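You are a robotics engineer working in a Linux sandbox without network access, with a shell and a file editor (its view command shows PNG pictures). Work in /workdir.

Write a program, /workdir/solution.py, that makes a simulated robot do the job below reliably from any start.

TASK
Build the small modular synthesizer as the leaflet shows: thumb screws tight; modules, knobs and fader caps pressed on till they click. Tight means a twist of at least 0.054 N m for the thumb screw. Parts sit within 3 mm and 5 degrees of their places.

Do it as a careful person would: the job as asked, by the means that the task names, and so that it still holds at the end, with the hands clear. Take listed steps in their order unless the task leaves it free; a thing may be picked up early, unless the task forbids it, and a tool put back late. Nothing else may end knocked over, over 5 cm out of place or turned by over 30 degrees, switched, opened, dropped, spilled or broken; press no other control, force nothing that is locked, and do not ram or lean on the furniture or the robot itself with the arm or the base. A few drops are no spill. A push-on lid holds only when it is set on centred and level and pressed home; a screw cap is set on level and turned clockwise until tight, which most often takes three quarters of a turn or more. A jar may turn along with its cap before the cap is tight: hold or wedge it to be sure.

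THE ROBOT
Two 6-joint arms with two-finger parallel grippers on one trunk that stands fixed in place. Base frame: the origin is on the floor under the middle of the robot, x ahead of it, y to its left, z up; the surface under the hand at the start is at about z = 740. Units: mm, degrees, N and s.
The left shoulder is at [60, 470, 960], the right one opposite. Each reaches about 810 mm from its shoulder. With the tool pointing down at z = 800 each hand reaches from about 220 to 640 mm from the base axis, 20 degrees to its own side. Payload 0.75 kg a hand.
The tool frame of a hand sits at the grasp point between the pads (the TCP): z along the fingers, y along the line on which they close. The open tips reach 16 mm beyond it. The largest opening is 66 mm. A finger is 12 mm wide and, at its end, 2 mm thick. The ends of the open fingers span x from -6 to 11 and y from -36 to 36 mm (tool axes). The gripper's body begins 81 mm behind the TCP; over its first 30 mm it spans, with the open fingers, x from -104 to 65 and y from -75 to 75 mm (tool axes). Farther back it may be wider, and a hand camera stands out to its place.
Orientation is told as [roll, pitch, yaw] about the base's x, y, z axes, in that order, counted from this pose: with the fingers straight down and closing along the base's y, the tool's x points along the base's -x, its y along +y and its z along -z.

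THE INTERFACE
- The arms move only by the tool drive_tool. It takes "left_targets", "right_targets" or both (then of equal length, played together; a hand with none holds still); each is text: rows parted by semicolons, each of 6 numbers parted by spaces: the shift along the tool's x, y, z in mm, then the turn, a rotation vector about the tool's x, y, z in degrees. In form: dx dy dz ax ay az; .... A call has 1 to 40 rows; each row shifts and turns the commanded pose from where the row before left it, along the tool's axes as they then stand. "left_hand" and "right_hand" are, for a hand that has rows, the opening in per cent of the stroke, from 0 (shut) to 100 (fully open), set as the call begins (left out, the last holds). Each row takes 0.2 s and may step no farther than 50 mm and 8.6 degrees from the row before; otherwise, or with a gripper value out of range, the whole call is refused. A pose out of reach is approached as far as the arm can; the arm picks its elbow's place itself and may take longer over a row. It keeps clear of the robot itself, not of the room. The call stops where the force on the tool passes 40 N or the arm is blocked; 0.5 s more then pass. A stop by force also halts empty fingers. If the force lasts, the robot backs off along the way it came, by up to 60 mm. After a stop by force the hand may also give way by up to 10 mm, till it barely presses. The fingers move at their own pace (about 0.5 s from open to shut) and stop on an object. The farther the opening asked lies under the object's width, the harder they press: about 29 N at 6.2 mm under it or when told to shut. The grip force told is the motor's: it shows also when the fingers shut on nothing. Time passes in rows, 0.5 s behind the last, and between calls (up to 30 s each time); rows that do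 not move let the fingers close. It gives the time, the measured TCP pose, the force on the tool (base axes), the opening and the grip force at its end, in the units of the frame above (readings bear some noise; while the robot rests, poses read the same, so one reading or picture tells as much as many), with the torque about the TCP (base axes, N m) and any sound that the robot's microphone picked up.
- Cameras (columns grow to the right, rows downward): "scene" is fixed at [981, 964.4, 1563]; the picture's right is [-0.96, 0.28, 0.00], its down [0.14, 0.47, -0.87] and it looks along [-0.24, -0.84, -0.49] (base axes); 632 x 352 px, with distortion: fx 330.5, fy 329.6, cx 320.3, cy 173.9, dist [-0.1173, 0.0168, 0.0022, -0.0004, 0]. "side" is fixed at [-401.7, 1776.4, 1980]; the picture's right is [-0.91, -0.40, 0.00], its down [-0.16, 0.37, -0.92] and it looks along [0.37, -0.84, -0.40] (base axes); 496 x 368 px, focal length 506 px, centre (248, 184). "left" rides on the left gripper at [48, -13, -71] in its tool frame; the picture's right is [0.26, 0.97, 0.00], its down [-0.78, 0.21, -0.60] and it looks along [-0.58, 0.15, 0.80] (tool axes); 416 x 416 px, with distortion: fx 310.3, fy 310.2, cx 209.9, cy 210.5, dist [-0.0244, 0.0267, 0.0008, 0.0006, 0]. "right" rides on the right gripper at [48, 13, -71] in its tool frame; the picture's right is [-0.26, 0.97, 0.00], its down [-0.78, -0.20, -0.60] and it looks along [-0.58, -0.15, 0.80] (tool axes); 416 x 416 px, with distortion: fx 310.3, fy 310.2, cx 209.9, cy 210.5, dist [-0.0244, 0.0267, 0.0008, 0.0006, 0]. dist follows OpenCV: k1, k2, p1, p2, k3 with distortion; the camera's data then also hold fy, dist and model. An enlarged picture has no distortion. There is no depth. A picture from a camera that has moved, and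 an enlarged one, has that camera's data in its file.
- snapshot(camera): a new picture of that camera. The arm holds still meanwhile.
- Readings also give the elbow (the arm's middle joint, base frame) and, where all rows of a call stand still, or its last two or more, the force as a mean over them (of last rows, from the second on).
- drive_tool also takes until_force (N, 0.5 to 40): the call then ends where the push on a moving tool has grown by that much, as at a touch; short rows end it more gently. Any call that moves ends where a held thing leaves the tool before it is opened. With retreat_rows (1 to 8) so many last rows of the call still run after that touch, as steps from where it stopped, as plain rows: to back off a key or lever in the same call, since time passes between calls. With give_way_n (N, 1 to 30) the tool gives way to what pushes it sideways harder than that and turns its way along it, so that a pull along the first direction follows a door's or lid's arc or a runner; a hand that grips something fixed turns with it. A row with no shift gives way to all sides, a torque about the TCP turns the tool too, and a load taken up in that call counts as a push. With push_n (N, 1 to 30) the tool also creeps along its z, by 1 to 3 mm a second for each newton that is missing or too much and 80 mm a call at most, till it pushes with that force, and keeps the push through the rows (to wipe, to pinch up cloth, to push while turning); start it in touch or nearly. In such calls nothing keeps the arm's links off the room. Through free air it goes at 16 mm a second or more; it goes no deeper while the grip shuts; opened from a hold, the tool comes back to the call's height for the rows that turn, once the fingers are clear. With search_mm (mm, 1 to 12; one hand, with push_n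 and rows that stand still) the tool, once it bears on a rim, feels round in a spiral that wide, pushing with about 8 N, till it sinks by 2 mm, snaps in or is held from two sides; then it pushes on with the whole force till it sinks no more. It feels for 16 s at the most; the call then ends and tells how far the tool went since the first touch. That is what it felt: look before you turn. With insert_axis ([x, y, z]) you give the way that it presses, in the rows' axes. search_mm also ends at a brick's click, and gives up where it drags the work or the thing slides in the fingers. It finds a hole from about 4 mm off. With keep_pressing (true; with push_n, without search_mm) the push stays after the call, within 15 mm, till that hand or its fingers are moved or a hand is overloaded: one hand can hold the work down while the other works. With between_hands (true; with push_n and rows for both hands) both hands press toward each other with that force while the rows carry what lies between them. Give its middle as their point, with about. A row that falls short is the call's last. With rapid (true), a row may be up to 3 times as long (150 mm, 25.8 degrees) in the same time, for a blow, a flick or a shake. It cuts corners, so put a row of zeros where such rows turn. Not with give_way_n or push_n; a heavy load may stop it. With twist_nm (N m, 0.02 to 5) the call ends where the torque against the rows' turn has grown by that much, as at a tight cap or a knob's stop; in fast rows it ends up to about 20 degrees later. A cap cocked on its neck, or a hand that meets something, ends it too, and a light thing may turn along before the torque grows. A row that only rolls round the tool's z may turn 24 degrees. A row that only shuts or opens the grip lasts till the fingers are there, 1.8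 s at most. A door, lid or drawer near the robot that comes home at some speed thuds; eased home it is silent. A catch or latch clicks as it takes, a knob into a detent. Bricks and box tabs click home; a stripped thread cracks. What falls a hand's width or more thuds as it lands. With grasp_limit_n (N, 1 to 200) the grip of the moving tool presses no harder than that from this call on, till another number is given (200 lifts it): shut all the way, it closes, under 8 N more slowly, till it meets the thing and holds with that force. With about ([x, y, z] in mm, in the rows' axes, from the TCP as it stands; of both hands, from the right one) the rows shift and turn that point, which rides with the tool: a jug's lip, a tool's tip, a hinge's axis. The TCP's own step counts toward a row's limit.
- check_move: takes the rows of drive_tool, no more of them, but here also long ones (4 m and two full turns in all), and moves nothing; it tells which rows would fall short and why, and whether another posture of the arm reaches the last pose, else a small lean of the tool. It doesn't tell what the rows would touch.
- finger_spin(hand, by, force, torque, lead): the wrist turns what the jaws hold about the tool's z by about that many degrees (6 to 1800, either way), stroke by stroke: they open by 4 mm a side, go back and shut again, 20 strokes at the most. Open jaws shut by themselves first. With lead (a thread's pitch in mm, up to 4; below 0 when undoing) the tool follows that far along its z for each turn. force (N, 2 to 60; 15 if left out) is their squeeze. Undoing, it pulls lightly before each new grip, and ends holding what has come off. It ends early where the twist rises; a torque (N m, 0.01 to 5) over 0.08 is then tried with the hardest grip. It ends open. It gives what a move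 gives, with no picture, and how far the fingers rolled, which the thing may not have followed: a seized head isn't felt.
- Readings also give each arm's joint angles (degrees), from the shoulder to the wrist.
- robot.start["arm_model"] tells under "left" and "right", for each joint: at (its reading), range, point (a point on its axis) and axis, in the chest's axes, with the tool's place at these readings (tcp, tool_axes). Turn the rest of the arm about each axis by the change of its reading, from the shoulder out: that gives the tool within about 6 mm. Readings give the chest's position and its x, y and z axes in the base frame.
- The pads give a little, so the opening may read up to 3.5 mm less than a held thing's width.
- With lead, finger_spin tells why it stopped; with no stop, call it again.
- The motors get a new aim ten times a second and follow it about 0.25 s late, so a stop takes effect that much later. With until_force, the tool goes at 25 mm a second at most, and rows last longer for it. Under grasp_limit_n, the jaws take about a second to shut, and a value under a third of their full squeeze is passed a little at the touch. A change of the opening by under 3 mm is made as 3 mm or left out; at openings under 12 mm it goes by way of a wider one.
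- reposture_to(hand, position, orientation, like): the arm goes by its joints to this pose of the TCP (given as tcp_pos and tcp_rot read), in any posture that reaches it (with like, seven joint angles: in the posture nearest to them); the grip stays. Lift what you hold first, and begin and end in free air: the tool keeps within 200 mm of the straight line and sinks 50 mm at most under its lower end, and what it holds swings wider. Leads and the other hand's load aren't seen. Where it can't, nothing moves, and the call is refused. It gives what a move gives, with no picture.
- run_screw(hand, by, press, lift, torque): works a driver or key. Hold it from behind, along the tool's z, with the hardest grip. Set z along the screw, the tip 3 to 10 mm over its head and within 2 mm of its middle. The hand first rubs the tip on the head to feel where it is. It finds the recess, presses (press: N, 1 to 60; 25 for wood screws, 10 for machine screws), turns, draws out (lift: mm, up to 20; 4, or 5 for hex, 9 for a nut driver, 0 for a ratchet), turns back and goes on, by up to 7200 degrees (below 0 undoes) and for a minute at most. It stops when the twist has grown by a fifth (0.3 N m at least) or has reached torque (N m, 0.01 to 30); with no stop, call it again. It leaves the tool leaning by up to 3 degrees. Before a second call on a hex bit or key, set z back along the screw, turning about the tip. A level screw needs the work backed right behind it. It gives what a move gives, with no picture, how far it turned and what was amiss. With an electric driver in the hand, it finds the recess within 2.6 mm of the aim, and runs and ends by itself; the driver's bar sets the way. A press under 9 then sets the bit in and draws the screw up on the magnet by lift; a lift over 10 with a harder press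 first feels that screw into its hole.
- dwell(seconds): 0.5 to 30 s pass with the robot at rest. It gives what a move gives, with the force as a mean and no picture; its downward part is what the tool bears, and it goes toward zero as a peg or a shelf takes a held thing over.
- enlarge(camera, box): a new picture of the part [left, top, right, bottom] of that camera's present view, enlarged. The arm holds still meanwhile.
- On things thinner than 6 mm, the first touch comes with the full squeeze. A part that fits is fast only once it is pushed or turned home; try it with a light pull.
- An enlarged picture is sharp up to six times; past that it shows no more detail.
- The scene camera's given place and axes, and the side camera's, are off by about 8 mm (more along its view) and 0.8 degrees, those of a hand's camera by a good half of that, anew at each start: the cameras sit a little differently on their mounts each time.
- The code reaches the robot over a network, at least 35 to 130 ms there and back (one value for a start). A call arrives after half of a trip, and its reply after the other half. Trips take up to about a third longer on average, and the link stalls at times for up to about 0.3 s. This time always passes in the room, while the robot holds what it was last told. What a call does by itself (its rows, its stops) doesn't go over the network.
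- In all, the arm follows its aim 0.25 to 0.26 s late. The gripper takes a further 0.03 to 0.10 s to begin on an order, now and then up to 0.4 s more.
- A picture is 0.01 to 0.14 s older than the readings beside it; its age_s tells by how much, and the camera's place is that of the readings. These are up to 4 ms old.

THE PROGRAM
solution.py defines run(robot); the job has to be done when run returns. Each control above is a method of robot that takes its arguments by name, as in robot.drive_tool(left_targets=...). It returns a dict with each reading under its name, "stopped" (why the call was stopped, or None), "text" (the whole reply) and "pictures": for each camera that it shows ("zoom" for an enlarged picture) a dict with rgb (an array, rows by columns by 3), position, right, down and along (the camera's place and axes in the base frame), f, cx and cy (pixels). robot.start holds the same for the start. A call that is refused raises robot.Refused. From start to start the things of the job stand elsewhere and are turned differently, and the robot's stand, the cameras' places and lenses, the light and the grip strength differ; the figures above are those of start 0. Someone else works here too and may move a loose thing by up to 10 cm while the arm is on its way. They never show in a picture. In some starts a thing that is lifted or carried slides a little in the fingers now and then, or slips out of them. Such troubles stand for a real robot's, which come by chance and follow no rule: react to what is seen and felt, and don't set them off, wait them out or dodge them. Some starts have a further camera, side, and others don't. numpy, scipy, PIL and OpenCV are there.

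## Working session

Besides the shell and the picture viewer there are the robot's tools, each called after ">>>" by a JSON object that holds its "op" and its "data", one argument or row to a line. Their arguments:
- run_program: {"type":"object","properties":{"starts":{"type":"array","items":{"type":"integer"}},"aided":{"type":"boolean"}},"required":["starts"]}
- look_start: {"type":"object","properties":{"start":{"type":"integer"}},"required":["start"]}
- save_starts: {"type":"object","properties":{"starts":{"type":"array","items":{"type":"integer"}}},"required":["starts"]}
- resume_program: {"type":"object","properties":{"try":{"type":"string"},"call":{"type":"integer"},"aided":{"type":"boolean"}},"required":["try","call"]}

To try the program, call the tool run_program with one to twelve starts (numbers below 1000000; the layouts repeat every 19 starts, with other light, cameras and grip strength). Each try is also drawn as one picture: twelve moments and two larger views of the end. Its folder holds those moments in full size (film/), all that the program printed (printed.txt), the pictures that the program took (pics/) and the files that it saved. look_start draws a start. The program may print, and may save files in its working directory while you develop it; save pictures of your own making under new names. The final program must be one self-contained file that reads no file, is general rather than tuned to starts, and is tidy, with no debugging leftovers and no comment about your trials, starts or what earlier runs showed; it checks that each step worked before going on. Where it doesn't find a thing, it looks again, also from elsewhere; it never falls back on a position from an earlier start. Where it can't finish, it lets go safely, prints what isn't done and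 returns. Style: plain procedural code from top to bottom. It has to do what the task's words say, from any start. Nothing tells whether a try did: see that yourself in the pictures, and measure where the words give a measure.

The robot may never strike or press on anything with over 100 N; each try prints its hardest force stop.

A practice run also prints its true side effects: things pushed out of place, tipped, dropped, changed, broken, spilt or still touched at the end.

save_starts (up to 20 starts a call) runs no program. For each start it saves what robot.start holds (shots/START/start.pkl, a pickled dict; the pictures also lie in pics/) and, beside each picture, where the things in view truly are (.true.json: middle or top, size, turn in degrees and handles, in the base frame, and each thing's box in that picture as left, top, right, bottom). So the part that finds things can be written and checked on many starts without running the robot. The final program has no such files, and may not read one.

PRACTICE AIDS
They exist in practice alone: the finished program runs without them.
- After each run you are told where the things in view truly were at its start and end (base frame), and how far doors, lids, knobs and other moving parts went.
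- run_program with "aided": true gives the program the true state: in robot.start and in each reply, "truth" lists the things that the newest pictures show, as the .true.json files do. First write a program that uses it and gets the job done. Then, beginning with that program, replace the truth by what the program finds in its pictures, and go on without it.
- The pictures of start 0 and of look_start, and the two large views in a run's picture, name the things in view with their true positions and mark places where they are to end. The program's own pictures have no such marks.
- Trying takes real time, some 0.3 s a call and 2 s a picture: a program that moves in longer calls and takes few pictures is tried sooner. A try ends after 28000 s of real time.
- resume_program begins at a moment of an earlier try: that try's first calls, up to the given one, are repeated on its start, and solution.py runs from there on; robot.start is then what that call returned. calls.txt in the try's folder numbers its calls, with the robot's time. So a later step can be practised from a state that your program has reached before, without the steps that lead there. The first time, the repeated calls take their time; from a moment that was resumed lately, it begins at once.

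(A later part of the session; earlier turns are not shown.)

```bash
cd /workdir && cat src/80_hands.py
```

```text
# ---------------------------------------------------------------- handling a thing

MOUTHS = {'cheek': 18, 'module': 12, 'screw': 10, 'knob': 12.5, 'cap': 12.5}  # how far over its seat a part first meets it
SEARCH = [np.zeros(3)] * 3 + [reach * about(2, 140 * k)[:, 0] for k, reach in enumerate(np.linspace(1.2, 2.6, 8))]
PINCH_PLAY = np.array([0.7, 0.3, 0.7, 2, 3, 2])  # how a thing may shift between the fingers


def watch(arm, thing):
    """Updates the model from a picture taken where the arm is. Tells whether the thing may be where it is thought to be."""
    view = picture(arm, placed(thing)[:3, 3], 90) if extent(thing) < 30 else picture(arm)
    observe(view)
    log_watch(arm, thing, view)  # dev
    return not poorly_seen([thing], 0.38)


def close_in(arm, T, distances, way=Z):
    for distance in distances:
        nudge(arm, shifted(T, distance * way))
        if bears(arm):
            return
    creep(arm, T, 1.2, tries=3)


def rise(arm, height):
    glide(arm, shifted(placed(arm.tool), height * Z))


def pick_up(thing, carry):
    """Grasps and lifts a thing as planned. Gives False, with nothing touched, if the plan has to be made anew."""
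    arm, way = carry.arm, way_out(carry.tool)
    thing.pose = before = min(thing.pose @ twins(thing.family), key=lambda T: norm(step_between(T @ carry.grasp, carry.tool)[3:]))
    park(other_arm(arm))
    travel(arm, shifted(carry.tool, 45 * way), carry.opening)
    loosen(thing, leeway(thing, 1) * [1, 1, 0.3, 0.3, 0.3, 1])
    thing.known = watch(arm, thing)
    moved = step_between(before, placed(thing)) * (1 if extent(thing) > 30 else [1, 1, 1, 0, 0, 1])
    if not thing.known or norm(moved * [1, 1, 1, 0.5, 0.5, 0.5]) > 6:
        return False
    close_in(arm, nudged(before, moved) @ inv(before) @ carry.tool, (30, 19, 9, 0), way)
    set_grip(arm, 0)
    log('GRIP', thing.name, arm.width, carry.width, miss_of(arm, nudged(before, moved) @ inv(before) @ carry.tool))  # dev
    if not -4 < arm.width - carry.width < 2.5:
        thing.known = False
        raise Mishap(f'the grasp of the {thing.name} failed')
    pinch = inv(placed(arm.tool)) @ placed(thing) @ carry.grasp @ pose(at=TIP)
    squared = nudged(pinch, np.r_[-Y * pinch[1, 3], np.cross(pinch[:3, 1], Y) / DEG])
    put(thing, placed(arm.tool) @ squared @ inv(carry.grasp @ pose(at=TIP)), PINCH_PLAY, arm.tool)
    arm.holds, arm.taken_from = thing, placed(thing)
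    watch(arm, thing)
    rise(arm, 40)
    world.clicked = False
    return True


def check_hold(arm, play=1.0):
    loosen(arm.holds, play * PINCH_PLAY)
    if not watch(arm, arm.holds):
        log('HOLD DOUBTED')  # dev
        return False
    return True


def ease(arm):
    """Takes the pressure off whatever the tool bears on."""
    if bears(arm):
        drive(arm, np.linspace(arm.aim, arm.links.angles, 3)[1:])
    relax(arm)


def let_go(arm, opening):
    """Releases the held thing, backs off and looks whether it stays put."""
    ease(arm)
    thing, arm.holds = arm.holds, None
    put(thing, placed(thing), leeway(thing, 1.5))
    set_grip(arm, opening)
    rise(arm, 45)


def lay_down(arm, T, opening):
    """Lowers the held thing to a pose till it bears on what is under it, and leaves it there."""
    thing = arm.holds
    travel(arm, shifted(T @ inv(thing.pose), 25 * Z))
    check_hold(arm)
    for height in (12, *np.arange(4, -12, -2.5)):
        nudge(arm, shifted(T @ inv(thing.pose), height * Z))
        if bears(arm):
            break
    log('LAID', step_between(T, placed(thing)))  # dev
    let_go(arm, opening)
    thing.known = watch(arm, thing)


def tool_for(arm, parent, seat, offset):
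    """The tool's pose that has the held thing at an offset from its seat on a parent."""
    return placed(parent) @ shifted(seat, offset) @ inv(arm.holds.pose)


def off_seat(thing, parent, seat):
    return step_between(seat, inv(placed(parent)) @ placed(thing))


def peck(arm, parent, seat, offset):
    """Lowers the held thing toward its seat till it bears on something. Tells whether it went in."""
    thing, mouth = arm.holds, MOUTHS[arm.holds.family]
    point = apply(thing.pose, -10 * Z)
    creep(arm, tool_for(arm, parent, seat, offset + (mouth + 3) * Z), 0.7, point, 5)
    height = off_seat(thing, parent, seat)[2]
    while not bears(arm) and height > -8:
        height = min(height, off_seat(thing, parent, seat)[2] + 1) - (2 if height > mouth - 4 else 3.5)
        nudge(arm, tool_for(arm, parent, seat, offset + height * Z), point)
        log('      rel', off_seat(thing, parent, seat))  # dev
    log('PECK', thing.name, offset, off_seat(thing, parent, seat), arm.force.round())  # dev
    return off_seat(thing, parent, seat)[2] < mouth - 3.5


def insert(arm, parent, seat):
    """Brings the held thing over its seat and pecks at that, farther and farther around, till it is in.
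    A cheek comes down clear of the case's end wall first."""
    family = arm.holds.family
    mouth, outward = MOUTHS[family] * Z, 4 * np.sign(seat[0, 3]) * X * (family == 'cheek')
    travel(arm, tool_for(arm, parent, seat, mouth + 32 * Z + outward))
    loosen(parent.parent or parent, leeway(parent.parent or parent, 1))
    check_hold(arm)
    for height in (22, 13, 7) if family == 'cheek' else (12,):
        nudge(arm, tool_for(arm, parent, seat, mouth + height * Z + outward))
    for offset in SEARCH:
        loosen(parent.parent or parent, leeway(parent.parent or parent, 0.5))
        check_hold(arm, 0.6)
        if peck(arm, parent, seat, offset):
            return
        nudge(arm, tool_for(arm, parent, seat, mouth + 8 * Z + outward / 4))
    raise Mishap(f"the {arm.holds.name} doesn't go in")


def push(arm, most, point=TIP):
    """Pushes straight down with a point of the tool, harder and harder, till a click or that many newtons."""
    for _ in range(14):
        if world.clicked or arm.force[2] > most or norm(arm.force) > most + 3:
            break
        effect = jacobian(arm.links.angles + arm.links.offsets, point)
        drive(arm, [arm.aim - 3.5 * effect[2] / (1000 * DEG * STIFFNESS)] * 3)


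def press(point, most):
    """Presses on a point with the shut fingertips of the arm that reaches it best. Tells how far over it they ended."""
    R = about(2, np.arange(0, 360, 15))[:, None] @ about(0, np.arange(-30, 31, 10)) @ POINTING_DOWN
    tools = pose(R.reshape(-1, 3, 3), point) @ pose(at=-TIP)
    costs = reach_costs(tools, 12) + [np.nan_to_num(norm(angles_for(arm, tools) - arm.links.angles, axis=1)) / 200 for arm in world.arms]
    costs += np.maximum(3 - room(world.left, scenery(surroundings()), shifted(tools, 4 * Z), 0), 0)
    side, k = np.unravel_index(costs.argmin(), costs.shape)
    if costs[side, k] == np.inf:
        raise Mishap('no arm reaches the place to press')
    arm, T = world.arms[side], tools[k]
    park(other_arm(arm))
    travel(arm, shifted(T, 35 * Z), 0)
    close_in(arm, T, (18, 8, 3, *range(0, -10, -2)))
    push(arm, most)
    log('PRESSED', world.clicked, arm.name, miss_of(arm, T), arm.force)  # dev
    height = -miss_of(arm, T)[2]
    ease(arm)
    rise(arm, 40)
    return height


def roll(arm, angle, step=23.5, **options):
    """Turns the wrist alone."""
    return drive(arm, np.linspace(arm.aim, [*arm.aim[:5], angle], int(abs(angle - arm.aim[5]) / step) + 2)[1:], **options)


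def tighten(screw, module):
    """Turns a screw in, nearly a turn to a stroke. Once the twist rises, two slow strokes have to meet 0.07 N m."""
    head, axis = (0, SCREW_Y, 6.5), TIP * Z
    R = about(2, np.arange(0, 360, 10)) @ POINTING_DOWN
    tools = pose(R, apply(placed(module), head) + axis)
    costs = reach_costs(tools, 0) + [np.nan_to_num(abs(angles_for(arm, tools)[:, 5] + 140)) / 100 + norm(miss_of(arm, tools[0])) / 1500
                                     for arm in world.arms]
    side, k = np.unravel_index(costs.argmin(), costs.shape)
    if costs[side, k] == np.inf:
        raise Mishap('no arm reaches the screw')
    arm, stops = world.arms[side], 0
    park(other_arm(arm))
    travel(arm, shifted(tools[k], 35 * Z), 26)
    close_in(arm, tools[k], (18, 8))
    for _ in range(16):
        roll(arm, -160)
        loosen(world.case, leeway(world.case, 1.5))
        put(screw, placed(screw), (0.3, 0.3, 1, 0.5, 0.5, 0), module)
        watch(arm, screw)
        level = about(2, heading(-placed(arm.tool)[:3, 0])) @ POINTING_DOWN
        creep(arm, pose(level, apply(placed(module), head) + axis), 0.8, axis, 4)
        set_grip(arm, 0)
        if arm.width < 9:
            raise Mishap('the screw is not between the fingers')
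        reply = roll(arm, -110, 4, twist_nm=0.07) if stops else roll(arm, 160, twist_nm=0.05)
        stops = stops + 1 if 'torque' in (reply['stopped'] or '') else 0
        log('STROKE', arm.name, arm.links.angles[5].round(), stops, off_seat(screw, module, pose(at=head)))  # dev
        set_grip(arm, 24)
        if stops == 3:
            break
    put(screw, placed(screw), leeway(screw, 1))
    rise(arm, 40)
    return stops == 3


def drag_case(goal):
    """Slides the case to a goal, with a hand on each cheek."""
    case, grasps, holds = world.case, grasps_of('cheek'), []
    cheeks = sorted((thing for thing in world.things if thing.family == 'cheek'), key=lambda thing: thing.pose[0, 3])
    for side, (arm, cheek) in enumerate(zip(world.arms, cheeks)):
        here, there = (station(cheek, T @ cheek.pose, grasps, 4) for T in (placed(case), goal))
        costs = here.costs[side] + there.costs[side] + 99 * (apply(grasps.poses, TIP)[:, 2] < 14)
        if costs.min() > 99:
            raise Mishap('the case is out of reach')
        hold = inv(placed(case)) @ shifted(here.tools[np.unravel_index(costs.argmin(), costs.shape)], 3 * Z)
        travel(arm, shifted(placed(case) @ hold, 45 * Z), 27)
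        loosen(case, leeway(case, 1))
        if not watch(arm, cheek):
            case.known = False
            raise Mishap('the case has moved')
        close_in(arm, placed(case) @ hold, (22, 10, 0))
        set_grip(arm, 0)
        if arm.width < 12:
            raise Mishap('the grasp of the case failed')
        holds.append(inv(placed(case)) @ placed(arm.tool))
    for T in [*case_way(goal), goal]:
        left, right = (np.linspace(arm.aim, angles_for(arm, T @ hold) + 0.7 * (arm.aim - arm.links.angles), 6)[1:]
                       for arm, hold in zip(world.arms, holds))
        rows, world.right.aim = rows_of(world.right, right), right[-1]
        put(case, T, leeway(case, 8))
        drive(world.left, left, right_targets='; '.join(rows))
        log('   drag', [miss_of(arm, T @ hold) for arm, hold in zip(world.arms, holds)], world.right.force)  # dev
    for arm in world.arms:
        drive(arm, [arm.links.angles])
        set_grip(arm, 27)
        rise(arm, 45)
    look(world.left, goal[:3, 3], 300)
```

```bash
cd /workdir && cat src/00_head.py src/20_parts.py src/30_frames.py src/40_vision.py
```

```text
"""Builds the small modular synthesizer: cheeks, modules, thumb screws, knobs and fader caps.

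Every thing is modelled by a few solids. Their edges are fitted to the pictures of the hand cameras,
which tells where the things are and how far the arms' readings are off. Grasps are planned on that model.
"""
import itertools
from types import SimpleNamespace as Record

import cv2
import numpy as np
from scipy.spatial.distance import cdist
from scipy.spatial.transform import Rotation


class Mishap(Exception):
    """A step didn't work. It may be tried again once the hands are free."""


# ---------------------------------------------------------------- the things

TABLE_TOP, TABLE_EDGE = 740.0, 200.0
RAIL_TOP, PANEL, SHAFT_TOP, SCREW_Y = 44.0, 2.4, 15.0, -57.0
MODULES = {  # width, place along the case, places of the shafts; in the leaflet's order
    'red': (60, -98, (20, -14)), 'blue': (46, -44, (20, -14)), 'yellow': (50, 5, (20,)),
    'green': (46, 54, (22, -14)), 'white': (50, 103, (4,)),
}
RACK_HOLES = [(-5, y, 21) for y in (-72, -36, 0, 36, 72)]
SIGNS = (-1, 1)


def spot(paint, x, y, radius, z, blur=0.15):
    return rod(paint, x, y, radius, (z, z + 0.02), blur)


def case_solids():
    solids = [box('black', (-149, 149), (-70, 70), (0, 8), 0.5), box('pcb', (-125, 125), (-7, 43), (8, 22), 0.4)]
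    for s in SIGNS:
        solids += [box('rail', (-132.3, 132.3), (50 * s, 70 * s), (RAIL_TOP - 0.02, RAIL_TOP)),
                   box('mirror', (-132.3, 132.3), (50 * s, 70 * s), (32, RAIL_TOP - 0.02), None),
                   box('black', (-132.3, 132.3), (50 * s, 70 * s), (8, 32), None),
                   box('black', (128 * s, 132.3 * s), (-50, 50), (8, RAIL_TOP - 0.1), None)]
        solids += [rod('beech', 141 * s, 45 * t, 2.9, (8, 24.6), 0.4) for t in SIGNS]
    for _, x, _ in MODULES.values():
        solids += [spot('hole', x, SCREW_Y, 1.8, RAIL_TOP), box('white', span(x, 31.2), span(20.1, 17.2), (22, 30.2), 0.25),
                   box('mirror', span(x, 24), span(20.1, 10), (30.2, 30.22), 0.25)]
    return solids


def board_solids():
    solids = [box('board', (-144.7, 144.7), (-99.7, 99.7), (0, 9), 0.4), box('walnut', (-17, 7), (-95, 95), (9, 21))]
    solids += [spot('hole', x, y, 2, z) for x, y, z in RACK_HOLES]
    return solids + [box('beech', (x + 9 * s, x + 15 * s), (35 * t, 55 * t), (9, 18.8), 0.4)
                     for x in (58, 118) for s in SIGNS for t in SIGNS]


def holder_solids():
    return [box('holder', (-164.5, 164.5), (-69.6, 69.6), (0, 7.5), 0.7)] + [
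        box('holder', (-164.5, 164.5), (52 * s, 66 * s), (7.5, 33.6), 0.5) for s in SIGNS]


def module_solids(colour):
    width, _, shafts = MODULES[colour]
    solids = [box(colour, span(0, width + 0.3), (-64, 64), (-PANEL, 0)), spot('hole', 0, SCREW_Y, 2.4, 0, 0.4),
              box('black', (-13.4, 13.4), (47.8, 58.2), (0, 17.4), 0.5),
              box('black', span(0, width - 8), (-46, 46), (-14, -PANEL), None),
              box('black', (-11.5, 11.5), (15.5, 24.5), (-24, -14), None)]
    for s in SIGNS:
        solids += [spot('rail', 13 * s, -38, 4, 2.3, 0.25), spot('hole', 13 * s, -38, 1.45, 2.32, 0.25)]
    return solids + [rod('steel', 0, y, 2.4, (2, SHAFT_TOP), 0.8) for y in shafts]


def knob_solids(colour):
    return [rod('black', 0, 0, 8.7, (-8, 7.4), 0.4), rod(colour, 0, 0, 7.9, (7.6, 8.05)), spot('hole', 0, 0, 3, -8.02, None)]


def finger_solids(s):
    return [wedge('finger', ((-20.5, 18.6), (5.25 * s, 25.2 * s), -36), ((-1.8, 8.2), (0.1 * s, 2.2 * s), 16.3), 0.1),
            wedge('finger', ((-30, 27), (8 * s, 42 * s), -81), ((-20.5, 18.6), (5.25 * s, 25.2 * s), -36), None),
            box('finger', (0, 27), (7 * s, 40 * s), (-81, -43), None)]


SHAPES = {
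    'table': shape([box('table', (-1000, 2000), (-1500, 1500), (-40, 0), None)]),
    'case': shape(case_solids()), 'board': shape(board_solids()), 'holder': shape(holder_solids()),
    'leaflet': shape([wedge('paper', ((-210, 210), (-96, 96), 0), ((-210, 210), (37, 41), 265), None)]),
    'cheek': shape([box('walnut', (-7.85, 7.85), (-69.6, 69.6), (-22.9, 22.8), 0.35)]
                   + [spot('hole', 0, 45 * s, 3.3, -22.92, 0.4) for s in SIGNS]),
    'screw': shape([rod('steel', 0, 0, 6.8, (-5.5, 5), 0.35), rod('steel', 0, 0, 4, (-8.5, -5.5), 0.35),
                    rod('steel', 0, 0, 1.6, (-18, -8.5), 0.35), spot('rail', 0, 0, 6.2, 5.48, 0.4)]),
    'cap': shape([box('green', (-6, 6), (-9, 9), (-8, 5.8), 0.35), box('green', (-5.5, 5.5), (-8.5, 8.5), (5.8, 7.8), 0.5),
                  box('white', (-0.9, 0.9), (-8.4, 8.4), (7.8, 8), 0.2), box('hole', (-3, 3), (-3, 3), (-8.02, -8), 0.3)]),
    **{colour + ' module': shape(module_solids(colour)) for colour in MODULES},
    **{colour + ' knob': shape(knob_solids(colour)) for colour in MODULES if colour != 'green'},
    **{f'finger {s}': shape(finger_solids(s)) for s in SIGNS},
}

# ---------------------------------------------------------------- what is known, and how well
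# Each thing and each link of an arm is a frame: a pose in its parent's axes with six unknowns.
# world.doubt is the covariance of all these unknowns.

world = Record(robot=None, frames=[], things=[], arms=[], doubt=None, clicked=False)


def new_frame(name, parent, T, doubt, **more):
    count = 6 * len(world.frames)
    frame = Record(name=name, slot=slice(count, count + 6), parent=parent, pose=T, offsets=None, **more)
    world.frames.append(frame)
    world.doubt = np.pad(world.doubt, (0, 6))
    loosen(frame, doubt)
    return frame


def new_thing(kind):
    thing = new_frame(kind, None, pose(), 0, family=kind.split()[-1], shape=SHAPES[kind], known=False, support=None, fitted=False)
    world.things.append(thing)
    return thing


def loosen(frame, doubt):
    world.doubt[frame.slot, frame.slot] += np.diag(np.ones(6) * np.square(doubt))


def placed(frame):
    """The frame's pose in the base frame."""
    return pose() if frame is None else placed(frame.parent) @ frame.pose


def put(thing, T, doubt, parent=None):
    """Takes the thing to be at T (base frame) and to move with parent from now on."""
    thing.parent, thing.pose, thing.known = parent, inv(placed(parent)) @ T, True
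    world.doubt[thing.slot] = world.doubt[:, thing.slot] = 0
    loosen(thing, doubt)


def rides_on(frame, carrier):
    return frame is not None and (frame is carrier or rides_on(frame.parent, carrier))


def known_things(but=()):
    return [thing for thing in world.things if thing.known and not any(rides_on(thing, other) for other in but)]


def twists(frame):
    """How the frame moves with each unknown: the shift at the base's origin and the turn in radians."""
    out = np.zeros((6, len(world.doubt)))
    while frame is not None:
        above = placed(frame.parent)
        R = above[:3, :3]
        if frame.offsets is None:
            out[:, frame.slot] = np.block([[R, np.cross(apply(above, frame.pose[:3, 3]), R.T).T * DEG], [0 * R, R * DEG]])
        else:
            _, points, axes = linkage(frame.angles + frame.offsets)
            out[:, frame.slot] = np.c_[np.cross(apply(above, points), axes @ R.T), axes @ R.T].T * DEG
        frame = frame.parent
    return out


def belief():
    return [(frame.parent, frame.pose, frame.offsets) for frame in world.frames], world.doubt.copy()


def restore(saved, step=None):
    """Goes back to a saved belief, and from there by a step in all unknowns."""
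    world.doubt = saved[1].copy()
    for frame, state in zip(world.frames, saved[0]):
        frame.parent, frame.pose, frame.offsets = state
        if step is not None and frame.offsets is None:
            frame.pose = nudged(frame.pose, step[frame.slot])
        elif step is not None:
            frame.offsets = frame.offsets + step[frame.slot]
            frame.pose = linkage(frame.angles + frame.offsets)[0]


# ---------------------------------------------------------------- the arms' linkage

UPPER_ARM, FOREARM, HAND = np.array([59.55, 0, 300]), 300.0, 199.7
FLANGE = np.array([[0, 0, 1.0], [0, 1, 0], [-1, 0, 0]])
POINTING_DOWN = np.diag([-1.0, 1, -1])


def linkage(q):
    """The tool's pose seen from the shoulder, and a point and the direction of each joint's axis."""
    q = np.moveaxis(np.asarray(q, float), -1, 0)
    waist = about(2, q[0])
    elbow = waist @ about(1, q[1]) @ UPPER_ARM
    forearm = waist @ about(1, q[1] + q[2] - 90) @ about(0, q[3])
    wrist = elbow + FOREARM * forearm[..., 0]
    hand = forearm @ about(1, q[4]) @ about(0, q[5])
    return (pose(hand @ FLANGE, wrist + HAND * hand[..., 0]),
            np.array([0 * elbow, 0 * elbow, elbow, wrist, wrist, wrist]),
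            np.array([waist[..., 2], waist[..., 1], waist[..., 1], forearm[..., 0], forearm[..., 1], hand[..., 0]]))


def jacobian(q, point=(0, 0, 0)):
    """The shift of a point of the tool and the tool's turn for one degree of each joint."""
    T, points, axes = linkage(q)
    return np.c_[np.cross(axes, apply(T, point) - points) * DEG, axes].T


def joint_angles(T):
    """The inverse of linkage; the elbow's angle is nan where T is out of reach."""
    wrist = T[..., :3, 3] - HAND * T[..., :3, 2]
    far, upper, crank = norm(wrist, axis=-1), norm(UPPER_ARM), heading(UPPER_ARM[::-2])
    at_shoulder, at_elbow = (np.arccos(np.clip(c, -1, 1)) / DEG for c in (
        (upper ** 2 + far ** 2 - FOREARM ** 2) / (2 * upper * far), (far ** 2 - upper ** 2 - FOREARM ** 2) / (2 * upper * FOREARM)))
    q = [heading(wrist), angle_between(wrist, Z) - at_shoulder - crank, at_elbow + crank]
    M = np.swapaxes(about(2, q[0]) @ about(1, q[1] + q[2] - 90), -1, -2) @ T[..., :3, :3] @ FLANGE.T
    return np.stack([q[0], q[1], np.where(at_elbow > 0, q[2], np.nan), np.arctan2(M[..., 1, 0], -M[..., 2, 0]) / DEG,
                     np.arccos(np.clip(M[..., 0, 0], -1, 1)) / DEG, np.arctan2(M[..., 0, 1], M[..., 0, 2]) / DEG], -1)


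def angles_for(arm, T):
    """What the joints read when the tool truly is at T."""
    return joint_angles(inv(arm.base.pose) @ T) - arm.links.offsets


def tool_at(arm, q):
    return arm.base.pose @ linkage(q + arm.links.offsets)[0]


# ---------------------------------------------------------------- fitting the model to a picture

def view_of(arm, picture):
    """A picture without distortion, with what is needed to relate it to the model."""
    K = np.array([[picture['f'], 0, picture['cx'] - 0.5], [0, picture.get('fy', picture['f']), picture['cy'] - 0.5], [0, 0, 1]])
    rgb = np.ascontiguousarray(picture['rgb'])
    size = rgb.shape[1::-1]
    if 'dist' in picture:
        maps = cv2.initUndistortRectifyMap(K, np.array(picture['dist'], float), None, K, size, cv2.CV_32FC1)
        rgb = cv2.remap(rgb, *maps, cv2.INTER_CUBIC, borderMode=cv2.BORDER_REPLICATE)
    return Record(frame=arm.camera, camera=placed(arm.camera), focal=np.diag(K)[:2], middle=K[:2, 2], size=np.array(size),
                  rgb=cv2.GaussianBlur(rgb.astype(np.float32), (0, 0), 0.7),
                  fingers={finger.slot.start: placed(finger) for one in world.arms for finger in one.fingers})


def frozen(view):
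    """The view with its camera's place taken as settled, so that it stays of use after the arm has moved."""
    return Record(**{**vars(view), 'frame': None})


def scene_of(things, view):
    return scenery([(thing.shape, view.fingers.get(thing.slot.start, placed(thing))) for thing in things])


def project(view, points):
    local = (points - view.camera[:3, 3]) @ view.camera[:3, :3]
    return local[..., :2] / np.maximum(local[..., 2:], 1e-3) * view.focal + view.middle


def rays_of(view, pixels):
    return unit((pixels - view.middle) / view.focal @ view.camera[:3, :2].T + view.camera[:3, 2])


def in_picture(view, pixels, border=3):
    return np.all((pixels > border) & (pixels < view.size - 1 - border), -1)


def colours_at(image, pixels):
    """The image's values at a two-dimensional array of pixels."""
    return cv2.remap(image, pixels.astype(np.float32), None, cv2.INTER_LINEAR, borderMode=cv2.BORDER_REPLICATE)


def shaded(paint, facing):
    light = np.where(paint == PAINTS.index('finger'), 0.8, 0.58 + 0.42 * np.clip(facing[:, 2], -0.3, 1))
    return PAINT_RGB[paint] * light[:, None]


def grid(xs, ys):
    return np.stack(np.meshgrid(xs, ys), -1)


def rendered(view, scene, pixels):
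    """The distance, solid and normal that a scene has at each pixel."""
    rays = rays_of(view, pixels.reshape(-1, 2))
    parts = [cast(scene, view.camera[:3, 3], rays[k:k + 4000]) for k in range(0, len(rays), 4000)]
    return [np.concatenate(part).reshape(pixels.shape[:-1] + part[0].shape[1:]) for part in zip(*parts)]


def likeness(view):
    """For each paint and pixel, from 0 to 1, how well the paint explains the colour under the picture's light."""
    scene, seen = scene_of(known_things(), view), np.log(view.rgb + 12)
    pixels = grid(np.arange(4, view.size[0], 8), np.arange(4, view.size[1], 8))
    _, first, facing = rendered(view, scene, pixels)
    paint = scene['paint'][first]
    lit = (first >= 0) & (facing[..., 2] > 0.8) & (PAINT_RGB[paint].max(-1) > 85)
    tints, tint = (colours_at(seen, pixels) - np.log(PAINT_RGB[paint] + 12))[lit], np.zeros(3)
    for width in (0.2, 0.15, 0.1, 0.07, 0.07):
        gaps = tints - tint
        weights = np.exp(-np.sum((gaps - 0.7 * gaps.mean(1, keepdims=True)) ** 2, 1) / (2 * width ** 2))
        tint += weights @ gaps / (weights.sum() + 0.01)
    view.tint = tint  # dev
    maps, grain = [], 0.035 + 2 / np.exp(seen.mean(-1))
    for name, rgb in PAINT.items():
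        expected = np.minimum(np.log(np.add(rgb, 12)) + tint, np.log(267))
        gaps = seen - expected.astype(np.float32)
        light = gaps.mean(-1)
        hue = expected - expected.mean() - tint + tint.mean()
        along = (gaps - light[..., None]) @ unit(hue)
        across = np.sum((gaps - light[..., None]) ** 2, -1) - along ** 2
        low, high = SHADES.get(name, (-0.6, 0.2))
        misfit = across / grain ** 2 + (along / (grain + 0.25 * norm(hue))) ** 2 + ((light - np.clip(light, low, high)) / 0.15) ** 2
        maps.append(1 / (1 + misfit / 2))
    return np.array(maps, np.float32)


def looked_up(maps, paint, pixels, outside=0.0):
    """The mean of the paints' maps over a set of pixels, for each set in a stack."""
    column, row = np.moveaxis(np.rint(pixels).astype(int), -1, 0)
    inside = (column >= 0) & (column < maps.shape[2]) & (row >= 0) & (row < maps.shape[1])
    return np.mean(np.where(inside, maps[paint, row * inside, column * inside], outside), -1)


def picture_shift(view):
    """The turn and shift that lay the model's picture on the real one, as a function of pixels."""
    things, maps = known_things(), likeness(view)
    scene, pixels = scene_of(things, view), grid(np.arange(0, view.size[0], 7), np.arange(0, view.size[1], 7))
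    _, first, _ = rendered(view, scene, pixels)
    fingers = cv2.resize(np.uint8(scene['paint'][first] == PAINTS.index('finger')), tuple(view.size)) > 0
    maps[:, fingers] = 0.6
    scene = scene_of(known_things([view.frame.parent]), view)
    paint = scene['paint'][np.maximum(rendered(view, scene, pixels)[1], 0)]
    telling = cv2.dilate(np.uint8(paint != PAINTS.index('table')), np.ones((7, 7))) > 0
    best = np.zeros(3)

    def moved(points, moves):
        return (points - view.middle) @ about(2, moves[..., 2] / 5)[..., :2, :2] + view.middle + moves[..., None, :2]

    for stride in (9, 3, 1) if telling.any() else ():
        moves = best + stride * np.array(list(itertools.product(range(-6, 7), range(-6, 7), range(-4, 5))))
        best = moves[np.argmax(looked_up(maps, paint[telling], moved(pixels[telling], moves), 0.6) - 1e-4 * norm(moves, axis=1))]
    return lambda points: moved(points, best) - points


def visible_edges(view, things, fitted):
    """The marks of the fitted things that should show in the view, with the colours on their two sides."""
    scene, eye, rows = scene_of(things, view), view.camera[:3, 3], []
    for owner, thing in enumerate(things):
        T, marks = placed(thing), thing.shape['marks'][:None if thing in fitted else 0]
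        rows.append(np.c_[apply(T, marks[:, :3]), marks[:, 3:6] @ T[:3, :3].T, marks[:, 6:], np.full(len(marks), owner)])
    rows = np.concatenate(rows)
    across = np.cross(rows[:, 3:6], unit(rows[:, :3] - eye))
    rows[:, :3] += unit(across) * rows[:, 6:7]
    rows = rows[(norm(across, axis=1) > 0.2) & in_picture(view, project(view, rows[:, :3]))]
    point, direction, solid, owner = rows[:, :3], rows[:, 3:6], rows[:, 7].astype(int), rows[:, 9].astype(int)
    across, pixel = unit(np.cross(direction, point - eye)), project(view, point)
    depth, first, facing = cast(scene, eye, unit(np.r_[point - 0.1 * across, point + 0.1 * across] - eye))
    colours = shaded(scene['paint'][first], facing).reshape(2, -1, 3)
    first, depth = first.reshape(2, -1), depth.reshape(2, -1)
    own = (scene['owner'][first] == owner) & (scene['index'][first] == solid)
    shows = (own.any(0) & (first.min(0) >= 0) & (depth.min(0) > norm(point - eye, axis=1) - 1.5)
             & (norm(np.log(colours[1] / colours[0]), axis=1) > 0.3))
    normal = unit(project(view, point + 0.1 * direction) - pixel)[:, ::-1] * [-1, 1]
    scale = 10 * np.sum((project(view, point + 0.1 * across) - pixel) * normal, 1)
    edges = dict(point=point, across=across, pixel=pixel, normal=normal * np.sign(scale)[:, None], scale=abs(scale),
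                 behind=colours[0], beyond=colours[1], owner=owner, solid=solid, blur=rows[:, 8])
    return Record(**{name: values[shows] for name, values in edges.items()})


def find_edges(view, edges, reach):
    """For each mark, the offsets and strengths of up to three like edges within its reach, in pixels."""
    steps = np.arange(-int(reach.max()) - 2, int(reach.max()) + 3)
    pixels = edges.pixel[:, None] + steps[:, None] * edges.normal[:, None]
    along = edges.normal[:, None, ::-1] * [-1.5, 1.5]
    profile = sum(colours_at(view.rgb, pixels + k * along) for k in (-1, 0, 1)) / 3
    change = np.log(edges.beyond / edges.behind)
    change = unit(change - 0.75 * change.mean(1, keepdims=True)) / unit(edges.behind + edges.beyond)
    slope = np.einsum('nsc,nc->ns', profile[:, 2:] - profile[:, :-2], change) / 2
    light = cv2.blur(norm(profile, axis=2), (9, 1), borderType=cv2.BORDER_REPLICATE)[:, 2:-2] + 25
    before, here, after = slope[:, :-2], slope[:, 1:-1], slope[:, 2:]
    strength = np.where((here > before) & (here >= after) & (abs(steps[2:-2]) <= reach[:, None]), here / light, 0)
    strength[strength < np.maximum(0.03, 0.35 * strength.max(1, keepdims=True))] = 0
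    offset = steps[2:-2] + 0.5 * (before - after) / np.minimum(before - 2 * here + after, -1e-6) * (strength > 0)
    best = np.argsort(-strength, 1)[:, :3]
    return np.take_along_axis(offset, best, 1), np.take_along_axis(strength, best, 1)


def fit(view, fitted, widest=40, shift=None, things=None):
    """Updates all unknowns from the edges of the fitted things, and notes how many of each one's were found."""
    saved, things = belief(), things or known_things()
    values, vectors = np.linalg.eigh(world.doubt)
    root = vectors[:, values > 1e-7] * np.sqrt(values[values > 1e-7])
    guess, edges = np.zeros(root.shape[1]), None
    for thing in fitted:
        thing.support = None
    for share in (3, 3, 3, 1.3, 0.5, 0) if shift else (3, 1.3, 0.5, 0):
        view.camera = placed(view.frame) if view.frame else view.camera
        edges = visible_edges(view, things, fitted)
        if len(edges.owner) < 6:
            return restore(saved)
        motion = np.c_[edges.across, np.cross(edges.point, edges.across)] * edges.scale[:, None]
        effect, camera = np.zeros((len(motion), len(guess))), twists(view.frame)
        for owner in np.unique(edges.owner):
            effect[edges.owner == owner] = motion[edges.owner == owner] @ ((twists(things[owner]) - camera) @ root)
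        if shift:
            offset = np.sum(shift(edges.pixel) * edges.normal, 1) * [things[k].family != 'finger' for k in edges.owner]
            guess, shift = np.linalg.solve(100 * np.eye(len(guess)) + effect.T @ effect, effect.T @ offset), None
            restore(saved, root @ guess)
            continue
        noise = np.hypot(0.4, edges.blur * edges.scale)
        reach = np.clip(np.minimum(share * norm(effect, axis=1), share * widest / 3), 1.5 + 3 * noise, None)
        offset, strength = find_edges(view, edges, reach)
        offset += (effect @ guess)[:, None]
        _, solid, marks = np.unique(100 * edges.owner + edges.solid, return_inverse=True, return_counts=True)
        for narrowing in 0.6 * 0.65 ** np.arange(7):
            width = np.hypot(2 * noise, narrowing * reach)
            misses = offset - (effect @ guess)[:, None]
            best = np.arange(len(width)), np.argmax(np.sqrt(strength) / (1 + (misses / width[:, None]) ** 2) ** 2, 1)
            weight = (strength[best] > 0) * (2 / width / (1 + (misses[best] / width) ** 2)) ** 2 / (1 + marks[solid] / 20)
            information = np.eye(len(guess)) + (effect.T * weight) @ effect
            guess = np.linalg.solve(information, effect.T @ (weight * offset[best]))
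        restore(saved, root @ guess)
    world.doubt = root @ np.linalg.solve(information, root.T)
    view.camera = placed(view.frame) if view.frame else view.camera
    found = (strength[best] > 0) & (abs(misses[best]) < 0.3 + 2 * noise)
    plainness = np.minimum(norm(np.log(edges.beyond / edges.behind), axis=1), 1)
    for owner in np.unique(edges.owner):
        if plainness[edges.owner == owner].sum() > 10:
            things[owner].support = np.average(found, weights=plainness * (edges.owner == owner))
    view.edges, view.found = edges, found  # dev
    return None


def landmarks():
    return [thing for thing in known_things() if thing.family != 'finger']


def poorly_seen(things, limit=0.5):
    return [thing for thing in things if thing.support is not None and thing.support < limit]


def observe(view, widest=40):
    """Fits all known things. One that doesn't match may have been nudged; if not, it is left out."""
    saved, things = belief(), landmarks()
    fit(view, things, widest)
    doubted, missing = poorly_seen(things), []
    for _ in range(2 if doubted else 0):
        restore(saved)
        for thing in things:
            if not thing.fitted and any(rides_on(one, thing) and one not in missing for one in doubted):
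                loosen(thing, (2, 0.3, 2, 1, 6, 1) if thing.parent else np.minimum(leeway(thing, 3), (3, 3, 0.3, 0.5, 0.5, 3)))
        fit(view, [thing for thing in things if thing not in missing], widest)
        missing = poorly_seen(doubted, 0.6)
        if not missing:
            break
```

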